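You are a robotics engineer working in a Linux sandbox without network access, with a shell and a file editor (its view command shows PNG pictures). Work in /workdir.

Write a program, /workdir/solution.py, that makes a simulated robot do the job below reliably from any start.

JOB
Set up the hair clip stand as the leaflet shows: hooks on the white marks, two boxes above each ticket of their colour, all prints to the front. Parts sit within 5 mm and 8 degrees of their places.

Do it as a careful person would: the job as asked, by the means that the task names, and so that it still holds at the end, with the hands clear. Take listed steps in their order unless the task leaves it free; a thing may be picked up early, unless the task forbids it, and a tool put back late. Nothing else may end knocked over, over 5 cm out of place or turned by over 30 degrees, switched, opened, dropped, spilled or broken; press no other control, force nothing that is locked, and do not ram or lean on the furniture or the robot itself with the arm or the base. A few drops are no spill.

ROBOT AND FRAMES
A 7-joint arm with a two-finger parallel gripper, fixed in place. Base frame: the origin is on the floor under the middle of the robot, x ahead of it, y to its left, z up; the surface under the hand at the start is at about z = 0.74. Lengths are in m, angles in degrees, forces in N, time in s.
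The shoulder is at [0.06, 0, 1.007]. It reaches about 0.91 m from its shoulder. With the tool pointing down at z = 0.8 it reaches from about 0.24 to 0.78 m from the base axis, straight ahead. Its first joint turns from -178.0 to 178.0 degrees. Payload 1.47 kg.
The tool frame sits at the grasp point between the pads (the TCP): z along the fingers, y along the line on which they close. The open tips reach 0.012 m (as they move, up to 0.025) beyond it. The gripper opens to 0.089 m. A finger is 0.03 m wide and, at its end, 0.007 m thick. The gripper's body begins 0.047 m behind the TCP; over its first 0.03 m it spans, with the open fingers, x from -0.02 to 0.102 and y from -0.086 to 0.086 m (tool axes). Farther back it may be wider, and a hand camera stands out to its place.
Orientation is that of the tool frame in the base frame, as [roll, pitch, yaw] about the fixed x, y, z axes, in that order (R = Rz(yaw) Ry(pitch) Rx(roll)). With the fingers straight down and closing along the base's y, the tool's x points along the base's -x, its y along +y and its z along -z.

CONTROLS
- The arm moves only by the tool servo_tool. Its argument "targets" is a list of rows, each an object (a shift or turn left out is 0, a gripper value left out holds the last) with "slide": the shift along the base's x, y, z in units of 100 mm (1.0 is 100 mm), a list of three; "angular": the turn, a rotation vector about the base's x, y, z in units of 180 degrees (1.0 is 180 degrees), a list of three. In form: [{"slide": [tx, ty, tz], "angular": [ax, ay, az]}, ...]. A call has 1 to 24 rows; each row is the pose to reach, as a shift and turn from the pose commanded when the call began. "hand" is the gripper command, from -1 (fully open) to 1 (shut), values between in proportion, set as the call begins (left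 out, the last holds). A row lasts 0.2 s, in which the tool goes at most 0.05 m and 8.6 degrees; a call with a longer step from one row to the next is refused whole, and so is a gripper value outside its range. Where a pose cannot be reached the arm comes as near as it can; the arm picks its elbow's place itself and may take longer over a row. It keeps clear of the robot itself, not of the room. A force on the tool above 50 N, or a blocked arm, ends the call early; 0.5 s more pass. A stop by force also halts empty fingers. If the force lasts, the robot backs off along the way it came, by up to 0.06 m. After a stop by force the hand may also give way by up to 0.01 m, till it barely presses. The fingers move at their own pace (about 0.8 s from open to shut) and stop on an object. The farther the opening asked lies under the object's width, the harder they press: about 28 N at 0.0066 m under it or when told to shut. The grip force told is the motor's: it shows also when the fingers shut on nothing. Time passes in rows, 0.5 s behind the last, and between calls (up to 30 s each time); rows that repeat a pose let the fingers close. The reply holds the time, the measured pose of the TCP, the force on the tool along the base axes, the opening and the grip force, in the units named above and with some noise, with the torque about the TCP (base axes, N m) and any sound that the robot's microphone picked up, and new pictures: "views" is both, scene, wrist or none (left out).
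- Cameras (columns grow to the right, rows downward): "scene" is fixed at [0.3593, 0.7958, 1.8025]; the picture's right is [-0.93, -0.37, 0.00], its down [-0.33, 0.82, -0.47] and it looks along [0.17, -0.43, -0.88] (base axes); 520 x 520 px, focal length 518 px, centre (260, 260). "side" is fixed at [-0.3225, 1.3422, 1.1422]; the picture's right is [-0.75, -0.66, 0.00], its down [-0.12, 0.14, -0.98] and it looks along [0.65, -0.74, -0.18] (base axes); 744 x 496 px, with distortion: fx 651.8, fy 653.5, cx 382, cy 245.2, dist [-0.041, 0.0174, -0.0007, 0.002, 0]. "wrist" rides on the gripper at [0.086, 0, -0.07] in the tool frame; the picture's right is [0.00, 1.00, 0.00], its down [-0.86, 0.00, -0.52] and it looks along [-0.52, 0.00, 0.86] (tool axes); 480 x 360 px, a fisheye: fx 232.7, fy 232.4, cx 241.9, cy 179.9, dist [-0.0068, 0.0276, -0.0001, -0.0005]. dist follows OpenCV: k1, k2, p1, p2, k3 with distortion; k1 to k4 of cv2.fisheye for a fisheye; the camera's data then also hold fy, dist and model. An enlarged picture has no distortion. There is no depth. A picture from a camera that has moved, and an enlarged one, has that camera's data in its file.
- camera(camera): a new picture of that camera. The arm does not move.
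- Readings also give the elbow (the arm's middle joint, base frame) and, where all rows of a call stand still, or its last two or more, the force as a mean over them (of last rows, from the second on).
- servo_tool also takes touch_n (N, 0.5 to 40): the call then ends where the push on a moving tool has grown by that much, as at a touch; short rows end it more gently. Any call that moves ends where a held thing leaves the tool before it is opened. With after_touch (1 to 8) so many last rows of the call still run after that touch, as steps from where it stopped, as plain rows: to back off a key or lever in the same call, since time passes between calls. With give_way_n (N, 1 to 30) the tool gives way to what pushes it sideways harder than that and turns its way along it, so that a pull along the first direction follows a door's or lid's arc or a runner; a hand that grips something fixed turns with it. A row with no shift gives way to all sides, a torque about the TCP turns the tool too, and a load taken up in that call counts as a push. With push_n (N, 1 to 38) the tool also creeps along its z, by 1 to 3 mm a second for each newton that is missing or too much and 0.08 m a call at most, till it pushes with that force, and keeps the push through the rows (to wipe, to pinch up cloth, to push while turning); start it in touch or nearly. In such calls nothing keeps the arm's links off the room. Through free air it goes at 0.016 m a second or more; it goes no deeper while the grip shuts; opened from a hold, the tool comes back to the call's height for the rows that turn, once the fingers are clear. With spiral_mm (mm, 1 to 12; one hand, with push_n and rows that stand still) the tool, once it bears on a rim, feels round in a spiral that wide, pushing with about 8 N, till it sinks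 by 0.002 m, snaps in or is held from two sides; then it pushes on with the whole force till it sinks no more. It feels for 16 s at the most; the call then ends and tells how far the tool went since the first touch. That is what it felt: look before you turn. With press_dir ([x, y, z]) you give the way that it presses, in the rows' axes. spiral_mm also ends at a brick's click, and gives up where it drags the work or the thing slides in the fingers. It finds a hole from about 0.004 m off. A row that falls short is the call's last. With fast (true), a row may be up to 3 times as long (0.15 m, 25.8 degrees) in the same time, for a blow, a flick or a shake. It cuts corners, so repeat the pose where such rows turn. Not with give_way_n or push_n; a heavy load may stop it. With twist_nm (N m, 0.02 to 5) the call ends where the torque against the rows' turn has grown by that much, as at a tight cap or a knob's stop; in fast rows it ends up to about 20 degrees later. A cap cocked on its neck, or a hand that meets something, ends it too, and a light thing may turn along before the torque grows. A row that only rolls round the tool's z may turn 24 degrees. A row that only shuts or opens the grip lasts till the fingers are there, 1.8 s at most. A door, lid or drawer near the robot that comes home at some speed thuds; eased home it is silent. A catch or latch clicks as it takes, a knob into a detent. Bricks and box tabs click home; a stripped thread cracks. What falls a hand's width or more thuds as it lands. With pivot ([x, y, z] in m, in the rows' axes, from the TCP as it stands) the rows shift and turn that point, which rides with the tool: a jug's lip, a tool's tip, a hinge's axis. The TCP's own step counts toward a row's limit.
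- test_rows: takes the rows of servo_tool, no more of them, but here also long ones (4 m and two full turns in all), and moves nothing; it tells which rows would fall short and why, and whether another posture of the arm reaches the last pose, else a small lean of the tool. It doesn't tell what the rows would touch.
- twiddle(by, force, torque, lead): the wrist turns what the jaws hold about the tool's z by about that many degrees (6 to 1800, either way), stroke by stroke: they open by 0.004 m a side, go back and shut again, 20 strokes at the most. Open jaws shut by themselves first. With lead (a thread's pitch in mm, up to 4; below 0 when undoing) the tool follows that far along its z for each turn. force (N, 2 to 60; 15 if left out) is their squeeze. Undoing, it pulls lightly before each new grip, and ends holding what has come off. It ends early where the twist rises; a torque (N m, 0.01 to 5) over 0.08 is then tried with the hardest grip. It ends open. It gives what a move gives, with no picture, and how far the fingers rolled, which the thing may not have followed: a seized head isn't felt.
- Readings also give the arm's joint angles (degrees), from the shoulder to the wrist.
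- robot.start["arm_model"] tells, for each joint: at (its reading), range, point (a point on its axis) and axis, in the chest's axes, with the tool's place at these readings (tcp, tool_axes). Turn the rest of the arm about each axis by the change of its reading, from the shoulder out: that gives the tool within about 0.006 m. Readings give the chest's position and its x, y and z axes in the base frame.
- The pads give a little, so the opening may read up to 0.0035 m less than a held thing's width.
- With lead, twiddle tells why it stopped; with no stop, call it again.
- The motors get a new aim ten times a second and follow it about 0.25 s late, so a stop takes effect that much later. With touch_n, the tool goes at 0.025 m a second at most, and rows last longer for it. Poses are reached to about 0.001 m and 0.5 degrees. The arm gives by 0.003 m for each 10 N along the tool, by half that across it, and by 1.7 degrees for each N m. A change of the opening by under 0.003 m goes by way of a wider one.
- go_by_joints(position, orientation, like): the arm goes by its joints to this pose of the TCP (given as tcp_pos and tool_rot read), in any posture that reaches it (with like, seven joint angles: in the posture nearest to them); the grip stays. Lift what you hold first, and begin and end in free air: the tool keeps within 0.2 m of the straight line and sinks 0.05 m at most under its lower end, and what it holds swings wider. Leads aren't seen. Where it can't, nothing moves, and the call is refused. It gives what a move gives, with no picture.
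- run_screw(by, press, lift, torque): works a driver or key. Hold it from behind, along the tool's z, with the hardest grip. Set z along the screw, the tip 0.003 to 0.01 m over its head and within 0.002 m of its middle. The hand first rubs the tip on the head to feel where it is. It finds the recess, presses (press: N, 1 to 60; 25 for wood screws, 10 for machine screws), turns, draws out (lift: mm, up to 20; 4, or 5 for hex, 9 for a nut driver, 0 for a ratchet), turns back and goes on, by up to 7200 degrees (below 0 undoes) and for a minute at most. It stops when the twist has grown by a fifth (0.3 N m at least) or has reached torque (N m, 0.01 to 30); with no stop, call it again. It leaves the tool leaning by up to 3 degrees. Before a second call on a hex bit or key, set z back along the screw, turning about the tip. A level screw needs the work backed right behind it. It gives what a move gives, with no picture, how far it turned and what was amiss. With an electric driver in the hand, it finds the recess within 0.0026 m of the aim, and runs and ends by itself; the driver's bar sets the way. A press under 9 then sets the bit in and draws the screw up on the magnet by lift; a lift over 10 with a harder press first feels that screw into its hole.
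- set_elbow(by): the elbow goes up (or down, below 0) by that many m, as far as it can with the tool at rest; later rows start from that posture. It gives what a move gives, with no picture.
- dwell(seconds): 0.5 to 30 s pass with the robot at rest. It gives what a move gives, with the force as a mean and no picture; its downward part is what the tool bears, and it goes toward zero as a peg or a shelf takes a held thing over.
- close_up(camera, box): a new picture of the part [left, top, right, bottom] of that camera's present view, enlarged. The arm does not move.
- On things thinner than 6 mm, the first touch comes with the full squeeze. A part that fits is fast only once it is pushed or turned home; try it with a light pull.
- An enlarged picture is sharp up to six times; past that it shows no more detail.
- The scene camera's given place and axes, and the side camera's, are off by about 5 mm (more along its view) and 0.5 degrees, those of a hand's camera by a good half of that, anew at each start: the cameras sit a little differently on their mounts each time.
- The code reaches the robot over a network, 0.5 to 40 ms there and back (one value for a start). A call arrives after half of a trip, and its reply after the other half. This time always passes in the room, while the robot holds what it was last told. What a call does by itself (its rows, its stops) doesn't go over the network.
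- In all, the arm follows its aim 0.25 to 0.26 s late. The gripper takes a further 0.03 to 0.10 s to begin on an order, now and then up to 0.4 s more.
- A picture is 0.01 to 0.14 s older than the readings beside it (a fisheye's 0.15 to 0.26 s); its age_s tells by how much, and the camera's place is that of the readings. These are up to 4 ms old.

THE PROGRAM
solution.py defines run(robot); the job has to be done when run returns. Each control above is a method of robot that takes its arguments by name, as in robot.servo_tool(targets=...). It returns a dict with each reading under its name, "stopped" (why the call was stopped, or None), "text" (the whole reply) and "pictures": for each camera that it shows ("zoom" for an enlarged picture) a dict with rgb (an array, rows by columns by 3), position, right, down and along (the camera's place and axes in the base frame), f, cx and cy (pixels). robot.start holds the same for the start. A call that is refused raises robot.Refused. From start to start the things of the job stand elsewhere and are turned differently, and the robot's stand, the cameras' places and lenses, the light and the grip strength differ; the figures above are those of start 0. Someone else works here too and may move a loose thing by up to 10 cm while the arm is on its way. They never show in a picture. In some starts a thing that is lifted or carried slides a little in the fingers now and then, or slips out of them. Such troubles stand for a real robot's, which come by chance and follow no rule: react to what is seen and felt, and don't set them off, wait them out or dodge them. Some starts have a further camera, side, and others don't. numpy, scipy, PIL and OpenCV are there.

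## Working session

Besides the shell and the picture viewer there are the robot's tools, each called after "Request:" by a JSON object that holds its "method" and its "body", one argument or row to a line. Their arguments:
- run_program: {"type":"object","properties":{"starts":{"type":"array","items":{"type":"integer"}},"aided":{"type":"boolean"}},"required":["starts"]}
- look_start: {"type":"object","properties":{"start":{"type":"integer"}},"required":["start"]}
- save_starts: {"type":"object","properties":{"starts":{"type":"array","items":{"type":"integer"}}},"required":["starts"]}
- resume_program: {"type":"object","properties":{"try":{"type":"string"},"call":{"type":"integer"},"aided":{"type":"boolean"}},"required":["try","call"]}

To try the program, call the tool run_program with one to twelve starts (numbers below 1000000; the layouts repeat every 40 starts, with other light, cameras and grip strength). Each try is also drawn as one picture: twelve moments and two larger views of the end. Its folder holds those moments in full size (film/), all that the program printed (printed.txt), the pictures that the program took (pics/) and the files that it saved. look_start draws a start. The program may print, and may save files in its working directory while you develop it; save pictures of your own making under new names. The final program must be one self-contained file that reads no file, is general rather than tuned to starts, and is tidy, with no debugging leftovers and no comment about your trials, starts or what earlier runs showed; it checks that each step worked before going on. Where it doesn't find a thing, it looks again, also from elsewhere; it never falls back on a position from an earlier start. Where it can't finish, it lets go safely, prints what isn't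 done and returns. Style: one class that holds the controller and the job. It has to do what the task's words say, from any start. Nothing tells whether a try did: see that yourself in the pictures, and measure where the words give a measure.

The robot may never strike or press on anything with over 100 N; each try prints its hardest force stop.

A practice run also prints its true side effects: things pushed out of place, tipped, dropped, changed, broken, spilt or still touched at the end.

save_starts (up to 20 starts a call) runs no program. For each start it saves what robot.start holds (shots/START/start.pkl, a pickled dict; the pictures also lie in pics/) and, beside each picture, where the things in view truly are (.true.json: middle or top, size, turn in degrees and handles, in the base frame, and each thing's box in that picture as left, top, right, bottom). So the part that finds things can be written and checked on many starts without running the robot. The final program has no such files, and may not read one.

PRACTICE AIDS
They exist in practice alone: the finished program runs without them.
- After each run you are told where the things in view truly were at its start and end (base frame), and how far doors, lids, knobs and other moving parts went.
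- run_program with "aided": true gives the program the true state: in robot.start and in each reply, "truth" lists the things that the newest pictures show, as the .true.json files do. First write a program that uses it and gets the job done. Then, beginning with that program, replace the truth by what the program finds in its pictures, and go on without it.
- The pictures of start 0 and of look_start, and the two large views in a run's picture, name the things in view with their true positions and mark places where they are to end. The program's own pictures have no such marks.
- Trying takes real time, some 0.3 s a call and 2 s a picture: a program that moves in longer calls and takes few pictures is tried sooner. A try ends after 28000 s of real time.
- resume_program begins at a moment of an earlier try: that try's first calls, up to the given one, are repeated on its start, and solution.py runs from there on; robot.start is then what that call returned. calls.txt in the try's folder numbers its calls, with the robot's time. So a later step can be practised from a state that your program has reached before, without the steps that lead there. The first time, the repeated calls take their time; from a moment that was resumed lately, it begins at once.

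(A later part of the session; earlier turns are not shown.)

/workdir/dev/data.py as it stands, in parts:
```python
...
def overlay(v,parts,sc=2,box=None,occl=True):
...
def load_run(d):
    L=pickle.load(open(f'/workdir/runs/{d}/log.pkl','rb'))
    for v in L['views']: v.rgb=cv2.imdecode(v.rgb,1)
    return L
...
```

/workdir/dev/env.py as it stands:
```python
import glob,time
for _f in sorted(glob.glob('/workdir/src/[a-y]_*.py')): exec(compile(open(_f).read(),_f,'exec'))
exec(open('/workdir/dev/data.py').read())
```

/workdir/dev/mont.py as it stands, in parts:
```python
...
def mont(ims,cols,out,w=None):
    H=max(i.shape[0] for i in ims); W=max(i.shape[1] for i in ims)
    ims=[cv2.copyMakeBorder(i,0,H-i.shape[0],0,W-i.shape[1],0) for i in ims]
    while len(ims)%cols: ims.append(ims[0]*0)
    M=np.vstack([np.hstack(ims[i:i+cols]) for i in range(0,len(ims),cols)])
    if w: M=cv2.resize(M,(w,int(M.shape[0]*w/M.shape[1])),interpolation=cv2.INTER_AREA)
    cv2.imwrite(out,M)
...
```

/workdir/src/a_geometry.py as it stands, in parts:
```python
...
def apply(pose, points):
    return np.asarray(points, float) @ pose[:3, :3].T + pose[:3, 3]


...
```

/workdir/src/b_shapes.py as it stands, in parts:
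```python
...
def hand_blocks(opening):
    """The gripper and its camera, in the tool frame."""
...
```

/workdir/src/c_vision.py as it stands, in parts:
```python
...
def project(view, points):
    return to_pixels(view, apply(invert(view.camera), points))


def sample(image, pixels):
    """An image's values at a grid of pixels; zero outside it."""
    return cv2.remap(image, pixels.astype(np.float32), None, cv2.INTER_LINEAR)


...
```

Request:
{"method": "run_program", "body": {
  "starts": [10,24],
  "aided": true
}}

```text
start 10: the program ran to its end; ended at 803 s after 578 calls; force stops 0; side effects: none; picture: runs/015_start10/film.png
truly, at the start (base frame, m): peg stand middle [0.424, 0.149, 0.85], turned 104.0 degrees; hook bar middle [0.398, 0.568, 0.755], turned 3.0 degrees; header sign middle [0.378, -0.22, 0.775], turned 158.0 degrees; bar hook middle [0.329, 0.384, 0.773], turned 21.0 degrees; hair clip box middle [0.423, -0.073, 0.794], turned -88.0 degrees; hair clip box middle [0.555, -0.068, 0.794], turned -88.0 degrees; bar hook middle [0.38, 0.404, 0.773], turned 21.0 degrees; hair clip box middle [0.379, -0.075, 0.794], turned -88.0 degrees; hair clip box middle [0.511, -0.07, 0.794], turned -88.0 degrees; bar hook middle [0.431, 0.423, 0.773], turned 21.0 degrees; hair clip box middle [0.467, -0.072, 0.794], turned -88.0 degrees; hair clip box middle [0.599, -0.066, 0.794], turned -88.0 degrees; slotted carton middle [0.489, -0.071, 0.756], turned -88.0 degrees; hook holder middle [0.369, 0.432, 0.762], turned 21.0 degrees
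truly, at the end (base frame, m): peg stand middle [0.408, 0.005, 0.85], turned 153.0 degrees; hook bar middle [0.393, -0.021, 0.901], turned -27.0 degrees; header sign middle [0.384, -0.044, 0.971], turned 153.0 degrees; bar hook middle [0.488, -0.025, 0.898], turned 153.0 degrees; hair clip box middle [0.497, -0.008, 0.854], turned 151.0 degrees; hair clip box middle [0.488, -0.026, 0.853], turned 151.0 degrees; bar hook middle [0.413, 0.014, 0.898], turned 153.0 degrees; hair clip box middle [0.409, 0.007, 0.852], turned 154.0 degrees; hair clip box middle [0.42, 0.027, 0.853], turned 155.0 degrees; bar hook middle [0.338, 0.053, 0.898], turned 153.0 degrees; hair clip box middle [0.328, 0.033, 0.852], turned 147.0 degrees; hair clip box middle [0.338, 0.051, 0.853], turned 148.0 degrees; slotted carton middle [0.532, -0.158, 0.756], turned -72.0 degrees; sign holder middle [0.369, -0.245, 0.75], turned -27.0 degrees
the box faces the wrong way; trying again
the box is not where it was; trying again
the sign did not go in; trying again
the box is not on the stand
the box is not on the stand
learance(poses.reshape(-1, 4, 4), hand_blocks(opening), obstacles, 8).reshape(poses.shape[:2])
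           ~~~~~~~~~^^^^^^^^^^^^^^^^^^^^^^^^^^^^^^^^^^^^^^^^^^^^^^^^^^^^^^^^^^^^^
  File "solution.py", line 88, in clearance
    near = distance_to(middles[..., :3, 3], obstacles) - np.linalg.norm(halves, axis=1)[:, None] < enough
           ~~~~~~~~~~~^^^^^^^^^^^^^^^^^^^^^^^^^^^^^^^^
  File "solution.py", line 80, in distance_to
    local = (points @ np.concatenate(poses[:, :3, :3], axis=1)).reshape(points.shape[:-1] + (-1, 3))
ValueError: cannot reshape array of size 0 into shape (0,13,newaxis,3)

start 24: the program ran to its end; ended at 634 s after 444 calls; force stops 0; side effects: none; picture: runs/015_start24/film.png
truly, at the start (base frame, m): peg stand middle [0.519, 0.114, 0.85], turned 170.0 degrees; hook bar middle [0.509, 0.58, 0.755], turned 2.0 degrees; header sign middle [0.593, -0.213, 0.775], turned 157.0 degrees; bar hook middle [0.402, 0.371, 0.773], turned -8.0 degrees; hair clip box middle [0.55, -0.08, 0.794], turned -85.0 degrees; hair clip box middle [0.681, -0.069, 0.794], turned -85.0 degrees; bar hook middle [0.457, 0.364, 0.773], turned -8.0 degrees; hair clip box middle [0.506, -0.083, 0.794], turned -85.0 degrees; hair clip box middle [0.637, -0.073, 0.794], turned -85.0 degrees; bar hook middle [0.511, 0.356, 0.773], turned -8.0 degrees; hair clip box middle [0.593, -0.076, 0.794], turned -85.0 degrees; hair clip box middle [0.725, -0.065, 0.794], turned -85.0 degrees; hook holder middle [0.461, 0.394, 0.762], turned -8.0 degrees
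truly, at the end (base frame, m): peg stand middle [0.519, 0.114, 0.85], turned 170.0 degrees; hook bar middle [0.515, 0.084, 0.901], turned -10.0 degrees; header sign middle [0.593, -0.213, 0.775], turned 157.0 degrees; bar hook middle [0.521, 0.124, 0.898], turned 170.0 degrees; hair clip box middle [0.549, -0.08, 0.794], turned -85.0 degrees; hair clip box middle [0.606, 0.106, 0.853], turned 171.0 degrees; bar hook middle [0.606, 0.11, 0.898], turned 170.0 degrees; hair clip box middle [0.52, 0.119, 0.853], turned 170.0 degrees; hair clip box middle [0.612, 0.147, 0.855], turned 169.0 degrees; bar hook middle [0.436, 0.139, 0.898], turned 170.0 degrees; hair clip box middle [0.435, 0.136, 0.853], turned 170.0 degrees; hair clip box middle [0.724, -0.066, 0.794], turned -85.0 degrees; slotted carton middle [0.615, -0.074, 0.756], turned -85.0 degrees; sign holder middle [0.593, -0.213, 0.75], turned -23.0 degrees
the box is not where it was; trying again
learance(poses.reshape(-1, 4, 4), hand_blocks(opening), obstacles, 8).reshape(poses.shape[:2])
           ~~~~~~~~~^^^^^^^^^^^^^^^^^^^^^^^^^^^^^^^^^^^^^^^^^^^^^^^^^^^^^^^^^^^^^
  File "solution.py", line 88, in clearance
    near = distance_to(middles[..., :3, 3], obstacles) - np.linalg.norm(halves, axis=1)[:, None] < enough
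           ~~~~~~~~~~~^^^^^^^^^^^^^^^^^^^^^^^^^^^^^^^^
  File "solution.py", line 80, in distance_to
    local = (points @ np.concatenate(poses[:, :3, :3], axis=1)).reshape(points.shape[:-1] + (-1, 3))
ValueError: cannot reshape array of size 0 into shape (0,13,newaxis,3)
```

```bash
cd /workdir; grep -v "trim\|found\|errs\|slide free\|grip \|print " runs/015_start10/trace.txt | cut -c1-210 | sed -n '2,400p' | awk '{print}' | grep -n "" | sed -n '30,120p' | cut -d: -f2-
```

```text
[160]   TRUTH new bar hook [0.434, 0.152, 0.901] 104.0 0
[174]   inspect v 40 stand 0.75 ba -0.8 0.4 -0.3 a1.6 s0.84 | ho 0.8 0.2 -0.9 a0.6 s0.76
[174] == hover hook [328.5 384.7 774.3] [-0.3 -0.2 21.3] s=0.78/306 call 117
[180]   fit hook [329.3 384.2 774.1] [-0.3 -0.2 21.8] s=0.80/228 d [ 0.2 -0.8 -0.1] [-0.  -0.   0.5] v [44, 45] ERR [0.3 0.1 1.1] y21 t1
[180] plan cost 1.8 [-0.  0. 14.] [ 0.  0. -1.] [ 59.  12.   0. 121.  -0.  48.  38.]
[186]   TRUTH new bar hook [0.329, 0.385, 0.833] 22.0 1
[188]   TRUTH new bar hook [0.33, 0.384, 0.991] 22.0 1
[189]   TRUTH new bar hook [0.455, 0.069, 0.991] 104.0 1
[192]   TRUTH new bar hook [0.455, 0.069, 0.946] 104.0 1
[194]   fit hook [454.8  69.2 946.8] [  0.4   0.1 104.3] s=0.77/170 d [ 0.1  0.1 -0.2] [0.1 0.  0.1] v [46, 47] ERR [ 0.2  0.1 -0.2] y104 t1
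[194]   fit stand [424.5 150.1 850. ] [  0.1  -0.  104.2] s=0.90/212 d [ 0.1  0.3 -0. ] [ 0. -0. -0.] v [46, 47] ERR [ 1.  -0.8 -0. ] y104 t0
[195]   TRUTH new bar hook [0.455, 0.07, 0.9] 104.0 1
[209]   inspect v 48 stand 0.75 ba -0.9 0.5 -0.5 a1.7 s0.85 | ho 0.9 0.1 -0.9 a0.7 s0.75 | ho 1.0 0.3 -0.4 a0.6 s0.77
[209] == hover hook [431.4 424.4 774.6] [ 0.2 -0.9 20.9] s=0.80/322 call 143
[214]   fit hook [431.5 424.  774.4] [ 0.2 -0.9 21.3] s=0.86/234 d [-0.4 -0.4 -0.2] [-0.   0.   0.4] v [52, 53] ERR [0.8 0.8 1.4] y21 t1
[214] plan cost 1.8 [-0.  0. 14.] [ 0.  0. -1.] [52. 27.  0. 99. -0. 54. 32.]
[221]   TRUTH new bar hook [0.431, 0.423, 0.835] 22.0 1
[223]   TRUTH new bar hook [0.431, 0.424, 0.991] 22.0 1
[224]   TRUTH new bar hook [0.414, 0.234, 0.991] 104.0 1
[227]   TRUTH new bar hook [0.414, 0.234, 0.946] 104.0 1
[228]   fit hook [414.  234.4 947.1] [  0.2  -0.2 104.4] s=0.80/172 d [ 0.  -0.2 -0.3] [-0.  -0.1  0. ] v [54, 55] ERR [ 0.4 -0.1  0.1] y104 t1
[228]   fit stand [424.8 150.5 850.1] [  0.2  -0.  104.3] s=0.79/530 d [ 0.4  0.1 -0. ] [0.  0.  0.1] v [54, 55] ERR [ 1.3 -1.1  0.1] y104 t0
[229]   TRUTH new bar hook [0.414, 0.235, 0.901] 104.0 1
[240]   inspect v 56 stand 0.77 ba -1.1 0.7 0.7 a7.0 s0.88 | ho 0.9 -0.4 -2.7 a3.2 s0.71 | ho 1.1 -0.4 -2.1 a3.7 s0.80 | ho 1.0 -0.6 -2.9 a3.8 s0.85
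[240] == ADJUST bar
[240] == hover bar [395.3 141.7 902.2] [  7.2   0.4 104.2] s=0.88/288 call 170
[246]   fit bar [395.2 141.5 902.1] [  7.2   0.4 104.3] s=0.92/165 d [-0.2  0.1 -0.1] [-0.   0.   0.1] v [60, 61] ERR [-0.3  1.   1. ] y-76 t2
[246] plan cost 3.4 [40.  0. 17.] [ 0.  0. -1.] [ 28. -12.   0. 126.   1.  72. -77.]
[262]   inspect v 62 stand 0.77 ba 0.8 -0.3 1.0 a1.6 s0.86 | ho 1.3 0.4 -0.7 a0.7 s0.77 | ho 1.4 0.3 -1.1 a1.9 s0.79 | ho 1.4 0.2 -0.6 a1.0 s0.85
[262] == hover box/purple [378.9 -74.6 794.1] [  0.2   0.1 -87.6] s=0.79/450 call 188
[270]   fit box/purple [380.2 -74.4 794.4] [  0.2   0.1 -87.8] s=0.86/272 d [-0.2  1.3  0.3] [-0.   0.  -0.1] v [66, 67] ERR [-0.6  1.2  0.4] y-88 t0
[270] plan cost 3.2 [-0.  3. 74.] [ 0.    0.17 -0.98] [-15. -29.   0. 163.   5.  37. 159.]
[276]   TRUTH new hair clip box [0.379, -0.074, 0.905] -88.0 0
[278]   TRUTH new hair clip box [0.379, -0.074, 1.055] -88.0 0
[280]   TRUTH new hair clip box [0.502, 0.171, 1.056] 104.0 0
[284]   TRUTH new hair clip box [0.502, 0.171, 0.869] 104.0 0
[286]   fit box/purple [501.  171.3 868.6] [ -0.2  -0.1 104.2] s=0.85/236 d [ 0.  -0.2  0.2] [-0.2  0.1 -0. ] v [68, 69] ERR [ 0.3 -0.1 -0.4] y104 t0
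[286]   fit stand [424.8 149.4 850.2] [  0.2  -0.1 104.2] s=0.79/242 d [-0.7  0.5 -0. ] [0.  0.  0.1] v [68, 69] ERR [ 0.2 -0.9  0.2] y104 t0
[288]   TRUTH new hair clip box [0.431, 0.153, 0.853] 104.0 0
[302]   inspect v 70 stand 0.76 ba 0.4 -0.3 1.9 a3.4 s0.78 | ho 1.7 0.3 -2.1 a2.6 s0.78 | ho 1.8 0.3 -2.0 a3.4 s0.80 | ho 1.9 0.3 -1.0 a1.4 s0.78 | bo -0.4 -1.5 0.4 a0.9 s0.84
[302] == hover box/pink [555.1 -67.7 795.7] [ -0.2  -0.3 -87.6] s=0.68/438 call 216
[308]   fit box/pink [554.4 -67.4 795.2] [ -0.2  -0.3 -88.2] s=0.79/212 d [-0.3 -0.6 -0.5] [ 0.   0.  -0.7] v [74, 75] ERR [-0.6 -0.5  1.2] y-88 t0
[308] plan cost 6.9 [-0. -9. 85.] [ 0.    0.34 -0.94] [ -9.  -3.   0. 143.   9.  22. 161.]
[314]   TRUTH new hair clip box [0.555, -0.068, 0.905] -88.0 0
[317]   TRUTH new hair clip box [0.555, -0.068, 0.986] -88.0 0
[318]   TRUTH new hair clip box [0.521, 0.089, 0.861] 104.0 2
[323]   fit box/pink [521.4  89.4 860. ] [  0.2   0.4 104.1] s=0.59/240 d [ 0.1  0.3 -4.8] [0.2 0.2 0. ] v [76, 77] ERR [ 0.3 -0.5 -1. ] y104 t2
[323]   fit stand [424.3 150.2 849.9] [  0.1  -0.  104.2] s=0.76/354 d [ 0.2  0.5 -0. ] [ 0.  0. -0.] v [76, 77] ERR [ 1.1 -0.6 -0.1] y104 t0
[324]   TRUTH new hair clip box [0.45, 0.071, 0.853] 104.0 3
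[338]   inspect v 78 stand 0.74 ba 0.5 0.1 1.9 a6.7 s0.75 | ho 1.7 0.2 -2.6 a3.4 s0.77 | ho 2.0 -0.2 -2.5 a4.4 s0.78 | ho 1.8 -0.1 -2.1 a3.0 s0.78 | bo -0.8 -1.5 -0.4 a1.2 s0.78 | bo 0.5 -1.7 -0.6 a1.3 s0.83
[338] == ADJUST hook
[338] == hover hook [433.8 154.3 899.7] [  3.5   0.6 104.5] s=0.77/496 call 240
[341]   fit hook [434.1 154.6 899.6] [  3.5   0.6 104.7] s=0.83/206 d [ 0.  -0.4 -0.1] [0.  0.  0.3] v [82, 83] ERR [ 0.6 -0.2  1.6] y104 t4
[341] plan cost 1.8 [-0.  0. 14.] [ 0.  0. -1.] [ 23. -17.   0. 130.  -0.  71. -81.]
[358]   inspect v 84 stand 0.76 ba 0.1 0.1 1.0 a6.4 s0.82 | ho 1.1 0.2 -2.9 a3.3 s0.75 | ho 2.1 0.1 -2.6 a4.4 s0.79 | ho 2.1 -0.2 -2.4 a4.0 s0.80 | bo -0.7 -1.4 -0.4 a1.2 s0.78 | bo 0.4 -2.0 -0.8 a1.6 s0.85
[358] == ADJUST hook
[358] == hover hook [433.8 153.4 899.5] [  3.4   0.5 104.7] s=0.75/450 call 259
[364]   fit hook [434.3 153.8 899.4] [  3.4   0.5 104.8] s=0.79/212 d [ 0.2 -0.6 -0.1] [0. 0. 0.] v [88, 89] ERR [ 0.7 -0.4  1.4] y104 t4
[364] plan cost 1.8 [-0.  0. 14.] [ 0.  0. -1.] [ 23. -17.   0. 130.   0.  71. -82.]
[370]   TRUTH new hair clip box [0.454, 0.071, 0.854] 104.0 1
[370]   TRUTH new hair clip box [0.433, 0.151, 0.856] 104.0 1
[382]   inspect v 90 stand 0.76 ba 0.1 0.2 0.9 a6.7 s0.78 | ho 0.2 0.0 -2.8 a3.2 s0.73 | ho 2.1 -0.1 -2.6 a4.5 s0.79 | ho 2.0 -0.4 -2.3 a4.0 s0.84 | bo -0.8 -1.2 -0.4 a1.1 s0.85 | bo 0.4 -2.0 -0.3 a1.6 s0.91
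[382] == ADJUST hook
[382] == hover hook [454.6  72.2 899.5] [  3.9   2.3 104.7] s=0.79/358 call 277
[386]   fit hook [454.8  72.3 899.5] [  3.9   2.3 104.6] s=0.81/210 d [ 0.2 -0.2 -0. ] [-0.  -0.  -0.1] v [94, 95] ERR [1.3 0.  1.5] y104 t4
[386] plan cost 1.8 [-0.  0. 14.] [ 0.  0. -1.] [ 12. -18.   0. 130.  -3.  71. -92.]
[404]   inspect v 96 stand 0.75 ba 0.1 0.4 0.6 a6.8 s0.80 | ho 0.3 -0.1 -2.8 a3.4 s0.76 | ho -1.5 -0.3 -2.3 a4.1 s0.74 | ho 2.1 -0.4 -2.2 a4.0 s0.80 | bo -0.7 -1.2 -0.4 a1.1 s0.83 | bo 0.4 -1.9 -0.5 a1.5 s0.89
[404] == ADJUST hook
[404] == hover hook [413.  236.8 900. ] [  4.1   0.8 104.4] s=0.80/346 call 295
[408]   fit hook [413.1 237.1 899.8] [  4.1   0.7 104.5] s=0.81/236 d [ 0.1 -0.2 -0.2] [-0.   0.   0.1] v [100, 101] ERR [ 1.  -0.3  1.9] y104 t4
[408] plan cost 1.8 [-0.  0. 14.] [ 0.  0. -1.] [ 35. -12.   0. 125.   1.  71. -69.]
[422]   inspect v 102 stand 0.78 ba -0.1 0.3 0.5 a7.0 s0.80 | ho 0.2 -0.1 -2.7 a3.5 s0.80 | ho -1.5 -0.2 -2.4 a4.1 s0.77 | ho -0.1 -0.2 -2.9 a3.8 s0.82 | bo -0.6 -1.3 -0.5 a1.1 s0.86 | bo 0.3 -2.0 -0.6 a1.5 s0.
[422] == hover box/orange [599.  -65.7 794.2] [ 0.6 -0.8 92.5] s=0.85/360 call 312
[429]   fit box/orange [598.2 -65.5 794.3] [ 0.5 -0.7 91.1] s=0.90/272 d [0.3 0.8 0.2] [-0.   0.  -1.5] v [106, 107] ERR [0.6 0.8 0.3] y-88 t0
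[429] plan cost 4.9 [-0. -9. 85.] [ 0.    0.34 -0.94] [-6. 43.  0. 66. -2. 91. -8.]
[437]   TRUTH new hair clip box [0.599, -0.065, 0.904] -88.0 0
[439]   TRUTH new hair clip box [0.48, 0.253, 1.047] -75.0 1
[441]   TRUTH new hair clip box [0.481, 0.252, 0.863] -75.0 1
[443]   fit box/orange [480.6 251.8 863. ] [ -0.1  -0.  104.3] s=0.84/236 d [ 0.1 -0.3  0.1] [-0.1  0.1  0. ] v [108, 109] ERR [-0.1  0.4 -0. ] y-75 t1
[443] PRINT the box faces the wrong way; trying again
[443]   TRUTH new hair clip box [0.481, 0.251, 0.986] -75.0 1
[444]   TRUTH new hair clip box [0.599, 0.149, 0.986] -179.0 1
[447]   TRUTH new hair clip box [0.6, 0.15, 0.85] -179.0 1
[448]   TRUTH new hair clip box [0.6, 0.149, 0.816] -179.0 1
[450]   stopped: stopped in row 7: the force on the tool changed by [-0.2, -0.5, 0.2] at [0.5994, 0.1423, 0.8247] call 333
[450]   slide touch end-goal [0.3 0.4 6.3] F [-0.4  0.3  0.2]
[463] == hover box/orange [467.1 -70.5 794.3] [ -0.5   2.4 -87.4] s=0.72/529 call 341
[473]   fit box/orange [467.6 -70.2 794.3] [ -0.6   2.3 -85.1] s=0.87/252 d [-0.2  0.3 -0. ] [-0.1 -0.1  2.3] v [113, 114] ERR [-1.8  0.7  0.2] y-88 t0
[473] plan cost 8.1 [-0. -9. 85.] [ 0.    0.17 -0.98] [-53. -17.  40. 146.  24.  40. 147.]
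[481]   TRUTH new hair clip box [0.467, -0.072, 0.904] -88.0 0
[484]   TRUTH new hair clip box [0.466, -0.073, 1.044] -88.0 0
```

View /workdir/runs/015_start10/film.png

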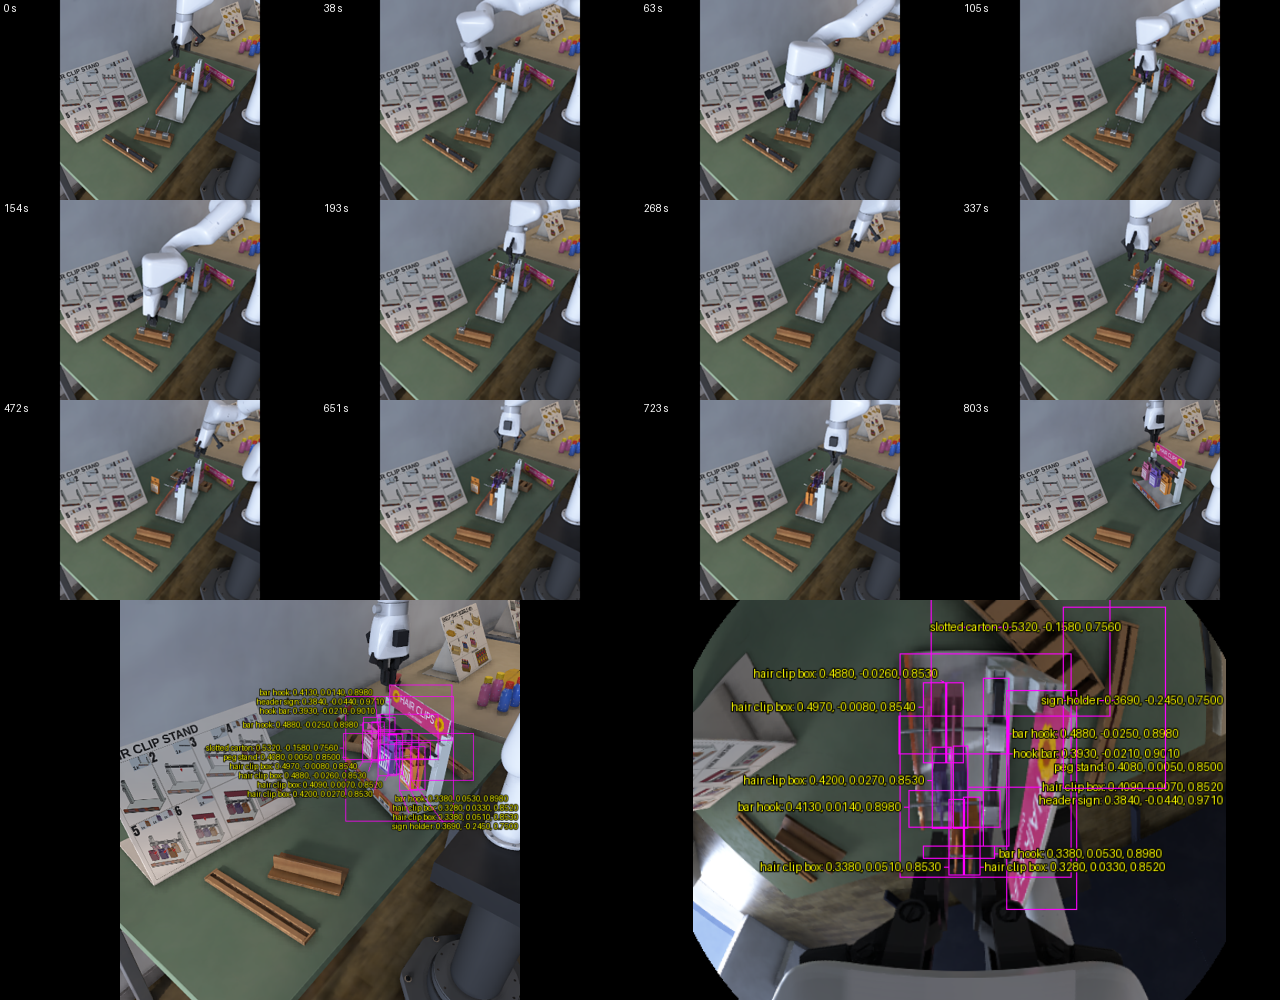

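```bash
cd /workdir; grep -v "trim\|found\|errs\|TRUTH\|inspect\| print " runs/015_start10/trace.txt | cut -c1-170 | awk -F'[][]' '$2>735' | head -n 40; echo; grep "found\|print " runs/015_start10/trace.txt | cut -c1-150 | head -n 24
```

```text
[739]   jump [-35.  -6.   0. 144.   0.  41. -13.] got [-34.  -6.  -1. 145.   0.  40. -13.] err [ 0.7 -0.1 -2. ] [-0.23  0.93  0.18]
[743]   stopped: stopped in row 3: the force on the tool changed by [-0.1, 0.6, 1.3] at [0.3773, -0.22, 0.8318] call 538
[743]   slide touch end-goal [-0.8  0.4 29.5] F [ 0.6 -0.   1.3]
[757] == hover sign [ 368.9 -213.7  782. ] [  2.2  -4.8 158. ] s=0.97/248 call 546
[763]   fit sign [ 367.1 -213.4  782. ] [  2.2  -4.8 158.1] s=0.91/96 d [ 1.7  0.4 -0.1] [ 0. -0.  0.] v [165, 166] ERR [ 1.9  0.1 -1.2] y158 t5
[763] plan cost 0.6 [-0.  0. 64.] [ 0.  0. -1.] [-32.  -6.   0. 139.  -4.  51.  -8.]
[766]   slide free end-goal [ 0.3  0.6 -0.1] F [-0.3  0.9 -0.6]
[767]   grip 4.1 F [0.0, -1.0, -0.2]
[774]   fit sign [ 371.4  137.  1010.6] [  0.4  -1.2 104.2] s=1.00/34 d [ 0.7 -0.  -2.7] [ 0.  -1.1  0.1] v [167, 168] ERR [ 3.2 -0.2  3.5] y104 t1
[774]   fit stand [426.  149.5 850. ] [  0.2   0.  103.3] s=0.21/265 d [-0.9 -1.3  0. ] [-0.  -0.  -0.9] v [167, 168] ERR [136.5 -50.7   0.2] y153 t0
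[788]   fit sign [ 382.9  -42.8 1014.3] [ -0.    0.6 153. ] s=0.85/34 d [ 0.2 -0.1  0.7] [0.1 0.5 0.1] v [172, 173] ERR [3.3 0.4 4.3] y153 t1
[788]   fit stand [407.9   5.6 850.3] [  0.    0.1 152.6] s=0.84/251 d [ 0.2  0.4 -0. ] [ 0.   0.  -0.1] v [172, 173] ERR [ 0.4 -0.4  0.3] y153 t0
[791]   stopped: stopped in row 6: the force on the tool changed by [-0.6, 0.0, -0.1] at [0.3812, -0.0422, 1.0097] call 570
[791]   slide touch end-goal [ 1.  -0.6  5.3] F [ 0.5  0.3 -0.1]
[803] PRINT the box is not on the stand
[803] PRINT the box is not on the stand
[803] == ADJUST hook
[803] == hover hook [412.9  14.5 898.7] [  4.6   0.8 152.7] s=0.79/466 call 578
[803] PRINT learance(poses.reshape(-1, 4, 4), hand_blocks(opening), obstacles, 8).reshape(poses.shape[:2])
    local = (points @ np.concatenate(poses[:, :3, :3], axis=1)).reshape(points.shape[:-1] + (-1, 3))
[803] mount [ 0.6 -2.8 -4.1 -2.  -0.4  1.7] real 1065s

[14] found stand [423.6 149.9 847.6] [ -0.   -0.1 104.1] s=0.81/956 c=0.90 v 0 ERR [ 0.9  0.1 -2.5] y104 t0
[14] found leaflet [599.7 473.4 743.3] [ -0.    0.  -96.4] s=0.73/496 c=0.80 v 0 
[32] found carton [488.8 -70.3 756.5] [ 0.  -0.1 92.3] s=0.77/335 c=1.06 v 0 ERR [0.7 0.1 0.5] y-88 t0
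[32] found hook holder [368.3 433.6 761.9] [-0.  -0.  21.3] s=0.65/524 c=1.18 v 0 ERR [-0.1  1.8 -0.1] y21 t0
[32] found sign [ 378.1 -219.4  776.8] [ -0.   -0.  158.2] s=0.72/237 c=0.70 v 0 ERR [ 0.1 -0.6  1.8] y158 t0
[32] found sign holder [ 377.9 -219.3  749.4] [ -0.   -0.  158.3] s=0.74/260 c=0.90 v 0 
[32]   print sign 0.17
[32] found bar holder [397.9 570.8 741. ] [ 0.  -0.1  2.8] s=0.76/387 c=1.02 v 0 ERR [ 0.1  2.8 -4. ] y3 t0
[32] found bar [397.9 570.2 754.9] [  -0.1    0.  -177.3] s=0.79/1084 c=0.60 v 0 ERR [ 0.  -2.2 -0.1] y3 t0
[48] found carton [489.1 -70.2 756. ] [  0.1   0.1 -87.6] s=0.81/286 c=0.93 v 10 ERR [-0.8  0.2 -0. ] y-88 t0
[48] found box/pink [423.1 -73.5 794.6] [ -0.   -1.3 -87.7] s=0.82/501 c=0.86 v 10 ERR [0.5 0.1 0.6] y-88 t0
[48] found box/pink [555.1 -67.7 795.7] [ -0.2  -0.3 -87.6] s=0.68/438 c=0.84 v 10 ERR [-0.3  0.1  1.7] y-88 t0
[48] found box/purple [510.9 -69.1 795.7] [ -0.9   0.7 -87.7] s=0.70/465 c=0.89 v 10 ERR [-0.9 -0.1  1.6] y-88 t0
[48] found box/purple [378.9 -74.6 794.1] [  0.2   0.1 -87.6] s=0.79/450 c=0.72 v 10 ERR [-0.4 -0.1  0.1] y-88 t0
[48] found box/orange [467.1 -70.5 794.3] [ -0.5   2.4 -87.4] s=0.72/529 c=0.81 v 10 ERR [-1.5  0.2  0.2] y-88 t0
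[48] found box/orange [599.  -65.7 794.2] [ -0.6   0.8 -87.5] s=0.85/360 c=0.67 v 10 ERR [-0.3  0.   0.2] y-88 t0
[48]   print box 0.19
[48]   print box 0.18
[48]   print box 0.84
[48]   print box 0.25
[48]   print box 0.30
[48]   print box -0.24
[67] found hook holder [369.  433.3 762.1] [-0.2  0.  21.1] s=0.69/526 c=1.23 v 13 ERR [0.5 1.2 0.1] y21 t0
[67] found hook [379.9 404.6 774.5] [ 0.1 -0.7 21. ] s=0.79/344 c=1.18 v 13 ERR [0.1 0.6 1.5] y21 t1
```

```bash
cd /workdir; grep -v "trim\|found\|errs\|inspect\| print " runs/015_start10/trace.txt | cut -c1-170 | awk -F'[][]' '$2>695 && $2<745' | head -n 50; echo;  grep -v "trim\|errs\|inspect\| print " runs/015_start10/trace.txt | cut -c1-170 | awk -F'[][]' '$2>67 && $2<150' | grep -v TRUTH; grep -B8 -A3 "not where" runs/015_start10/trace.txt runs/015_start24/trace.txt -h | grep "fit\|hover" | cut -c1-170
```

```text
[697] == hover sign [ 378.1 -219.4  776.8] [ -0.   -0.  158.2] s=0.72/237 call 501
[704]   fit sign [ 379.8 -220.4  776.8] [ -0.    0.  158.2] s=0.89/95 d [-1.9  0.3  0. ] [-0.  0. -0.] v [158, 159] ERR [-1.8 -0.3  1.8] y158 t0
[704] plan cost 0.6 [-0.  0. 64.] [ 0.  0. -1.] [-35.  -7.   0. 143.   0.  45. -13.]
[707]   slide free end-goal [ 0.1  0.3 -0.2] F [ 0.2  0.7 -0.1]
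[708]   grip 4.0 F [0.2, 0.2, 0.3]
[708]   TRUTH new header sign [0.378, -0.219, 0.847] 158.0 0
[710]   TRUTH new header sign [0.379, -0.219, 1.047] 158.0 0
[711]   TRUTH new header sign [0.372, 0.139, 1.007] 104.0 0
[715]   fit sign [ 372.3  136.4 1011.7] [  0.2  -0.6 104.4] s=0.82/34 d [ 0.3 -0.  -1.7] [ 0.  -0.4  0.1] v [160, 161] ERR [-1.5  0.1  4.7] y104 t0
[715]   fit stand [424.5 150.1 850. ] [  0.2   0.  104.2] s=0.89/274 d [ 0.1  0.3 -0. ] [-0.  -0.  -0.1] v [160, 161] ERR [ 0.9 -0.8  0. ] y104 t0
[719]   stopped: stopped in row 5: the force on the tool changed by [-0.8, -0.3, 1.3] at [0.3718, 0.1378, 1.0194] call 518
[719]   slide touch end-goal [ 0.4 -0.7 15.5] F [-0.1  0.9  1.3]
[723]   stopped: stopped in row 5: the force on the tool changed by [-1.1, -0.1, 0.7] at [0.3704, 0.1364, 1.0193] call 522
[723]   slide touch end-goal [-0.6  0.  15.4] F [0.2 1.1 0.7]
[727]   stopped: stopped in row 5: the force on the tool changed by [-0.6, -0.5, 0.6] at [0.3735, 0.1377, 1.0199] call 525
[727]   slide touch end-goal [-0.1 -1.3 16. ] F [-0.3  0.7  0.6]
[730]   stopped: stopped in row 5: the force on the tool changed by [1.7, -0.2, -0.8] at [0.3702, 0.1371, 1.0191] call 528
[730]   slide touch end-goal [ 0.1 -1.  15.2] F [-0.6 -1.6 -0.8]
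[734]   stopped: stopped in row 5: the force on the tool changed by [-2.0, -0.7, 1.5] at [0.3736, 0.1369, 1.0198] call 531
[734]   slide touch end-goal [-0.9 -0.2 15.9] F [-0.2  2.1  1.5]
[735] PRINT the sign did not go in; trying again
[735]   TRUTH new peg stand [0.408, 0.005, 0.85] 153.0 0
[735]   TRUTH new hook bar [0.393, -0.021, 0.901] -27.0 2
[735]   TRUTH new header sign [0.36, -0.211, 1.035] 158.0 26
[735]   TRUTH new bar hook [0.488, -0.025, 0.898] 153.0 4
[735]   TRUTH new hair clip box [0.507, -0.005, 0.855] 152.0 16
[735]   TRUTH new hair clip box [0.496, -0.022, 0.854] 152.0 14
[735]   TRUTH new bar hook [0.413, 0.014, 0.898] 153.0 4
[735]   TRUTH new hair clip box [0.42, 0.012, 0.854] 155.0 15
[735]   TRUTH new hair clip box [0.431, 0.031, 0.856] 156.0 16
[735]   TRUTH new bar hook [0.338, 0.053, 0.898] 153.0 4
[735]   TRUTH new hair clip box [0.334, 0.035, 0.852] 147.0 9
[735]   TRUTH new hair clip box [0.346, 0.051, 0.854] 149.0 9
[735]   TRUTH new sign holder [0.376, -0.231, 0.75] -25.0 0
[735]   TRUTH new slotted carton [0.532, -0.158, 0.756] -72.0 0
[738]   TRUTH new header sign [0.368, -0.216, 0.807] 158.0 7
[738]   TRUTH new hair clip box [0.499, -0.009, 0.854] 151.0 5
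[738]   TRUTH new hair clip box [0.489, -0.027, 0.853] 151.0 4
[738]   TRUTH new hair clip box [0.412, 0.006, 0.853] 154.0 4
[738]   TRUTH new hair clip box [0.423, 0.025, 0.854] 155.0 4
[738]   TRUTH new hair clip box [0.328, 0.033, 0.852] 147.0 1
[738]   TRUTH new hair clip box [0.339, 0.05, 0.853] 148.0 1
[739]   jump [-35.  -6.   0. 144.   0.  41. -13.] got [-34.  -6.  -1. 145.   0.  40. -13.] err [ 0.7 -0.1 -2. ] [-0.23  0.93  0.18]
[739]   TRUTH new header sign [0.368, -0.215, 0.785] 158.0 6
[739]   TRUTH new hair clip box [0.409, 0.009, 0.852] 154.0 3
[739]   TRUTH new hair clip box [0.419, 0.029, 0.854] 155.0 5
[739]   TRUTH new sign holder [0.37, -0.242, 0.75] -28.0 0
[743]   stopped: stopped in row 3: the force on the tool changed by [-0.1, 0.6, 1.3] at [0.3773, -0.22, 0.8318] call 538
[743]   slide touch end-goal [-0.8  0.4 29.5] F [ 0.6 -0.   1.3]

[78]   fit bar [398.1 569.1 755.3] [  -0.1    0.  -177.1] s=0.89/349 d [-0.2  1.1  0.4] [-0.  -0.   0.2] v [16, 17] ERR [-0.2 -1.1  0.3] y3 t0
[78] plan cost 1.1 [-0.  0. 23.] [ 0.  0. -1.] [59. 46.  0. 72. -0. 63. 57.]
[80]   slide free end-goal [-0.4 -0.1 -0.4] F [ 1.5  0.5 -0.2]
[81]   grip 7.9 F [0.0, -0.4, 1.1]
[87]   fit bar [407.5 146.3 966.6] [ -0.1  -0.2 104.3] s=0.96/118 d [ 0.7 -0.1  0.5] [ 0.  -0.   0.1] v [18, 19] ERR [ 0.1 -0.6  0.6] y-76 t0
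[87]   fit stand [424.4 149.9 849.7] [ -0.   -0.1 104.3] s=0.80/404 d [-0.   0.5 -0.1] [0.  0.  0.1] v [18, 19] ERR [ 0.8 -0.6 -0.3] y104 t0
[90]   slide free end-goal [-0.8 -0.8  2.5] F [-0.6  1.3  2.3]
[99] == ADJUST bar
[99] == hover bar [395.  141.6 901.2] [  7.1  -0.  104.1] s=0.81/698 call 57
[102]   fit bar [395.2 141.8 901.2] [  7.1  -0.  104.3] s=0.91/327 d [ 0.2 -0.3  0. ] [-0.   0.   0.2] v [24, 25] ERR [1.  0.6 0.1] y-76 t0
[102] plan cost 0.7 [-0.  0. 17.] [ 0.  0. -1.] [ 22. -13.   0. 128.   1.  72. -82.]
[105]   slide free end-goal [ 0.2 -1.   0.2] F [-0.  -0.2  0.4]
[107]   grip 8.6 F [0.1, 0.7, -0.4]
[108]   slide free end-goal [-0.2  0.3  0. ] F [ 0.8 -0.3 -0.4]
[120] == ADJUST bar
[120] == hover bar [394.6 141.7 901.5] [  7.4   0.  104.1] s=0.81/698 call 75
[123]   fit bar [394.6 142.1 901.5] [  7.4   0.  104.3] s=0.89/336 d [ 0.3 -0.1  0. ] [-0.   0.   0.2] v [30, 31] ERR [0.2 0.4 0.5] y-76 t0
[123] plan cost 0.7 [-0.  0. 17.] [ 0.  0. -1.] [ 22. -13.   0. 127.   1.  73. -82.]
[126]   slide free end-goal [ 0.3 -0.4  0.3] F [0.9 0.2 0.3]
[127]   grip 9.0 F [2.5, 1.4, -0.7]
[129]   slide free end-goal [-0.2  0.7 -0.2] F [-0.6 -0.9  0.4]
[141] == hover hook [379.9 404.6 774.5] [ 0.1 -0.7 21. ] s=0.79/344 call 92
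[146]   fit hook [380.5 404.3 774.3] [ 0.1 -0.7 21.3] s=0.83/234 d [ 0.2 -0.4 -0.2] [-0.   0.   0.4] v [36, 37] ERR [0.6 0.1 1.3] y21 t1
[146] plan cost 1.8 [-0.  0. 14.] [ 0.  0. -1.] [ 55.  19.   0. 111.  -0.  50.  35.]
[599] == hover box/pink [ 300.5 -300.7  795.7] [-0.1 -0.  90. ] s=0.83/272 call 435
[606]   fit box/pink [ 304.9 -300.   795.2] [-0.2 -0.  89.7] s=0.42/316 d [ 0.8 -4.4 -0.5] [-0.1 -0.  -0.3] v [137, 138] ERR [ 1.1 -2.9  5.2] y90 t0
[606]   fit box/pink [ 306.8 -300.5  793.4] [-0.  -0.  85.8] s=0.47/318 d [ 0.2 -6.2 -2.3] [ 0.1  0.  -4.2] v [137, 138] ERR [ 0.9 -4.7  3.4] y90 t0
[612] == hover box/purple [636.7 -73.7 795.1] [ -0.3  -0.5 -85.4] s=0.76/468 call 431
[619]   fit box/purple [637.8 -73.9 795. ] [ -0.3  -0.5 -85.1] s=0.23/272 d [ 0.3  1.1 -0.1] [-0.   0.   0.3] v [144, 145] ERR [  0.5 -86.6   0.6] y-85 t0
[619]   fit box/purple [637.8 -74.1 795. ] [ -0.3  -0.5 -85.3] s=0.22/272 d [ 0.5  1.  -0.1] [-0.   0.   0.1] v [144, 145] ERR [  1.  -86.6   0.6] y-85 t0
```

```bash
cd /workdir; cat > /tmp/t.py <<'EOF'
exec(open('/workdir/dev/env.py').read())
L=load_run('015_start10'); k=5; ims=[]
for n,x in ((68,13.5),(68,17.5),(66,17.5)):
    v=L['views'][n]; Y,Z=np.meshgrid(np.arange(10,90,1/k),np.arange(-55,30,1/k)); P=apply(v.tool,np.dstack([Y*0+x,Y,Z]))
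    im=sample(v.rgb,project(v,P))[...,::-1]; im=np.clip(330*(im/255)**.5,0,255).astype(np.uint8).copy()
    for lo,hi in hand_blocks(v.opening+ (1.1 if n==68 else 0))[9:]: cv2.rectangle(im,(int((lo[1]-10)*k),int((lo[2]+55)*k)),(int((hi[1]-10)*k),int((hi[2]+55)*k)),(0,0,255))
    ims.append(im)
e=[e for e in L['log'] if e[0]=='find' and e[2] and e[2][0][2]=='orange'][0]
row=[]
for n in e[1]:
    v=L['views'][n]; c=project(v,apply(e[2][1][1],[0,0,50])).astype(int); row.append(cv2.resize(v.rgb[max(0,c[1]-50):c[1]+50,max(0,c[0]-50):c[0]+50,::-1],(400,400)))
cv2.imwrite('v/a.png',np.vstack([np.hstack(ims),np.hstack(row)]))
EOF
python3 /tmp/t.py;  grep "REGRIP\|PRINT" runs/015_start*/trace.txt | cut -c1-150; grep -v "trim\|errs\| print " runs/015_start24/trace.txt | cut -c1-150 | awk -F'[][]' '$2>560' | grep "TRUTH\|found\|==" | head -n 30
```

```text
runs/015_start10/trace.txt:[443] PRINT the box faces the wrong way; trying again
runs/015_start10/trace.txt:[573] == REGRIP box/pink [423.1 -73.5 794.6] [ -0.   -1.3 -87.7] s=0.82/501
runs/015_start10/trace.txt:[606] PRINT the box is not where it was; trying again
runs/015_start10/trace.txt:[735] PRINT the sign did not go in; trying again
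runs/015_start10/trace.txt:[803] PRINT the box is not on the stand
runs/015_start10/trace.txt:[803] PRINT the box is not on the stand
runs/015_start10/trace.txt:[803] PRINT learance(poses.reshape(-1, 4, 4), hand_blocks(opening), obstacles, 8).reshape(poses.shape[:2])
runs/015_start24/trace.txt:[619] PRINT the box is not where it was; trying again
runs/015_start24/trace.txt:[634] PRINT learance(poses.reshape(-1, 4, 4), hand_blocks(opening), obstacles, 8).reshape(poses.shape[:2])
[565] == hover box/orange [592.3 -77.1 794.1] [ -0.4   0.4 -85.3] s=0.85/493 call 403
[583]   TRUTH new hair clip box [0.592, -0.076, 0.904] -86.0 0
[586]   TRUTH new hair clip box [0.592, -0.076, 1.113] -86.0 0
[587]   TRUTH new hair clip box [0.446, 0.206, 1.112] 170.0 1
[592]   TRUTH new hair clip box [0.447, 0.206, 0.863] 170.0 1
[597]   TRUTH new hair clip box [0.435, 0.135, 0.852] 170.0 1
[612] == hover box/purple [636.7 -73.7 795.1] [ -0.3  -0.5 -85.4] s=0.76/468 call 431
[634] found carton [613.4 -74.7 755.8] [ 0.1 -0.  94.6] s=0.88/315 c=1.29 v 146 ERR [-0.6  1.6 -0.2] y-85 t0
[634] found box/pink [547.8 -80.3 794.8] [  0.6  -0.6 -85.1] s=0.71/456 c=0.78 v 146 ERR [ 0.2 -1.2  0.8] y-85 t0
[634] found box/purple [694.9 -61.7 747.2] [-89.5  11.9  94.8] s=0.98/50 c=0.26 v 146 ERR [16.2 44.6 28.3] y-85 t0
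[634] found box/orange [622.5 -67.4 747.6] [-91.   12.5  94.4] s=0.98/46 c=0.28 v 146 ERR [ 16.8  45.  -73.5] y-85 t0
```

View /workdir/v/a.png

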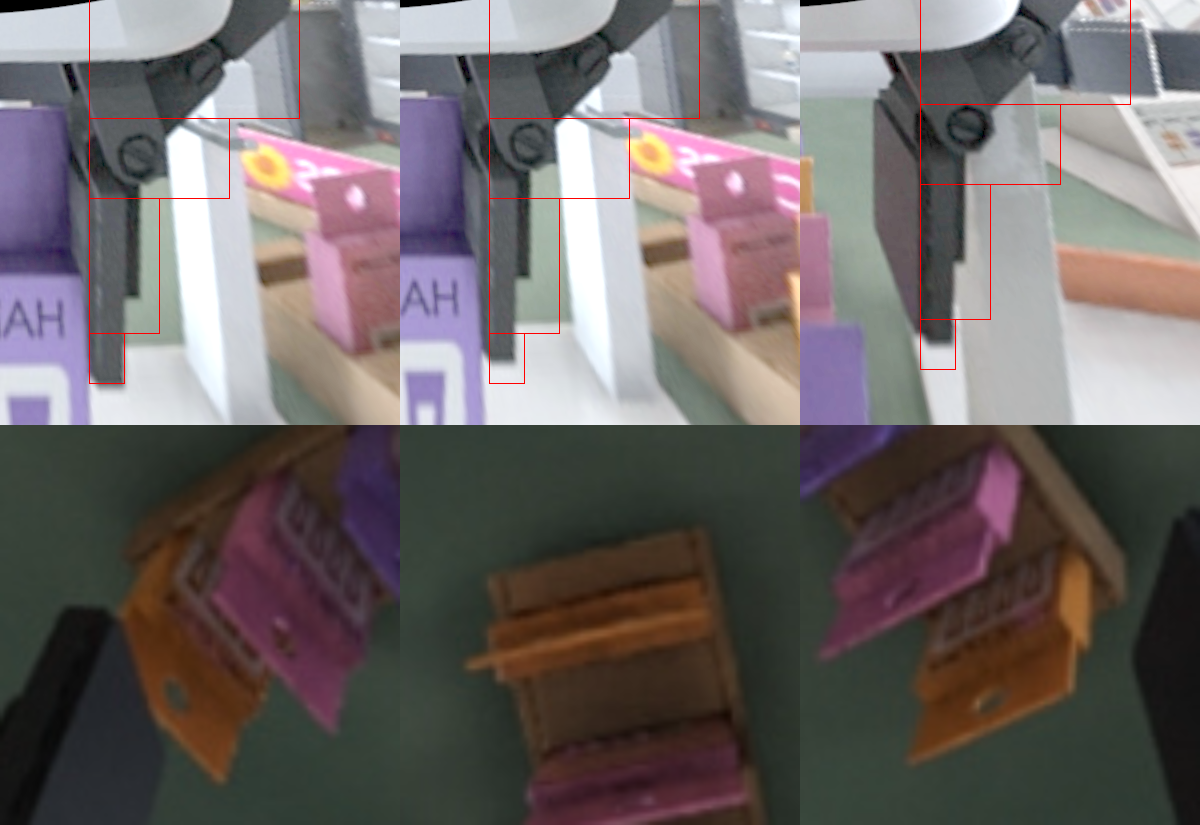

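```bash
cd /workdir; grep -v "trim\|errs\| print \|slide free\|bar hook\|hook bar" runs/015_start24/trace.txt | cut -c1-160 | awk -F'[][]' '$2>120' | grep "TRUTH\|==\|stopp\|plan" | grep -v "hover hook\|hover bar" | tail -n 48; python3 -c "
import pickle,cv2,numpy as np
exec(open('dev/env.py').read())
L=load_run('015_start24'); mont([overlay(L['views'][n],[],1) for n in (136,138,140,142,144,146)],3,'v/a.png')"
```

```text
[264] plan cost 1.8 [-0.  0. 14.] [ 0.  0. -1.] [ 9. 13.  0. 97. -3. 70. 20.]
[280] == ADJUST bar
[286] plan cost 3.4 [40.  0. 17.] [ 0.  0. -1.] [ 16.  -4.   0. 119.  -6.  70.  28.]
[306] == ADJUST hook
[310] plan cost 1.8 [-0.  0. 14.] [ 0.  0. -1.] [ 13.  -2.   0. 115.  -4.  68.  25.]
[328] == ADJUST bar
[332] plan cost 3.4 [40.  0. 17.] [ 0.  0. -1.] [ 13.  -8.   0. 124.  -1.  65.  23.]
[350] == ADJUST hook
[353] plan cost 1.8 [-0.  0. 14.] [ 0.  0. -1.] [ 9. 13.  0. 97. -4. 70. 21.]
[370] == ADJUST hook
[376] plan cost 2.1 [-0.  0. 14.] [ 0.  0. -1.] [ 18. -15.   0. 128.  -4.  69.  29.]
[394] == hover box/purple [504.5 -83.9 794.4] [  0.2   0.4 -85.4] s=0.86/451 call 279
[398] plan cost 1.3 [-0.  3. 75.] [ 0.  0. -1.] [-11.   4.   0. 128.   1.  48. -16.]
[402]   TRUTH new hair clip box [0.506, -0.084, 0.905] -85.0 0
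[405]   TRUTH new hair clip box [0.506, -0.083, 1.116] -85.0 0
[407]   TRUTH new hair clip box [0.532, 0.191, 1.116] 170.0 1
[410]   TRUTH new hair clip box [0.532, 0.19, 0.865] 170.0 1
[413]   TRUTH new hair clip box [0.52, 0.12, 0.853] 170.0 1
[431] == ADJUST hook
[435] plan cost 1.8 [-0.  0. 14.] [ 0.  0. -1.] [ 13.  -1.   0. 114.  -5.  68.  25.]
[441]   TRUTH new hair clip box [0.52, 0.12, 0.857] 170.0 1
[455] == ADJUST hook
[459] plan cost 1.8 [-0.  0. 14.] [ 0.  0. -1.] [ 13.  -1.   0. 114.  -4.  68.  25.]
[475] == ADJUST hook
[481] plan cost 2.1 [-0.  0. 14.] [ 0.  0. -1.] [ 18. -15.   0. 128.  -4.  70.  30.]
[500] == ADJUST hook
[504] plan cost 2.1 [-0.  0. 14.] [ 0.  0. -1.] [ 17. -16.   0. 130.  -3.  68.  28.]
[524] == hover box/pink [680.4 -69.3 795.3] [  0.    0.2 -84.9] s=0.73/436 call 376
[532] plan cost 4.3 [ -0. -14.  72.] [ 0.    0.5  -0.87] [ -6.  15.   0. 126.  33.  10. -41.]
[539]   TRUTH new hair clip box [0.683, -0.069, 0.904] -85.0 0
[539]   TRUTH new hair clip box [0.639, -0.073, 0.904] -85.0 0
[542]   TRUTH new hair clip box [0.683, -0.07, 1.058] -85.0 0
[542]   TRUTH new hair clip box [0.639, -0.073, 1.058] -85.0 0
[543]   TRUTH new hair clip box [0.592, 0.168, 1.057] 170.0 0
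[543]   TRUTH new hair clip box [0.6, 0.212, 1.057] 170.0 0
[547]   TRUTH new hair clip box [0.617, 0.177, 0.86] 170.0 0
[547]   TRUTH new hair clip box [0.624, 0.22, 0.861] 170.0 0
[549]   TRUTH new hair clip box [0.622, 0.208, 0.862] 171.0 0
[550]   TRUTH new hair clip box [0.605, 0.106, 0.853] 170.0 0
[565] == hover box/orange [592.3 -77.1 794.1] [ -0.4   0.4 -85.3] s=0.85/493 call 403
[577] plan cost 4.8 [ -0. -11.  78.] [ 0.    0.5  -0.87] [ -7.   2.   0. 142.  41.   9. 129.]
[583]   TRUTH new hair clip box [0.592, -0.076, 0.904] -86.0 0
[586]   TRUTH new hair clip box [0.592, -0.076, 1.113] -86.0 0
[587]   TRUTH new hair clip box [0.446, 0.206, 1.112] 170.0 1
[592]   TRUTH new hair clip box [0.447, 0.206, 0.863] 170.0 1
[597]   TRUTH new hair clip box [0.435, 0.135, 0.852] 170.0 1
[601]   stopped: stopped in row 16: the force on the tool changed b [-1.0, 0.0, 1.2] at [0.4371, 0.146, 0.8802] call 423
[612] == hover box/purple [636.7 -73.7 795.1] [ -0.3  -0.5 -85.4] s=0.76/468 call 431
```

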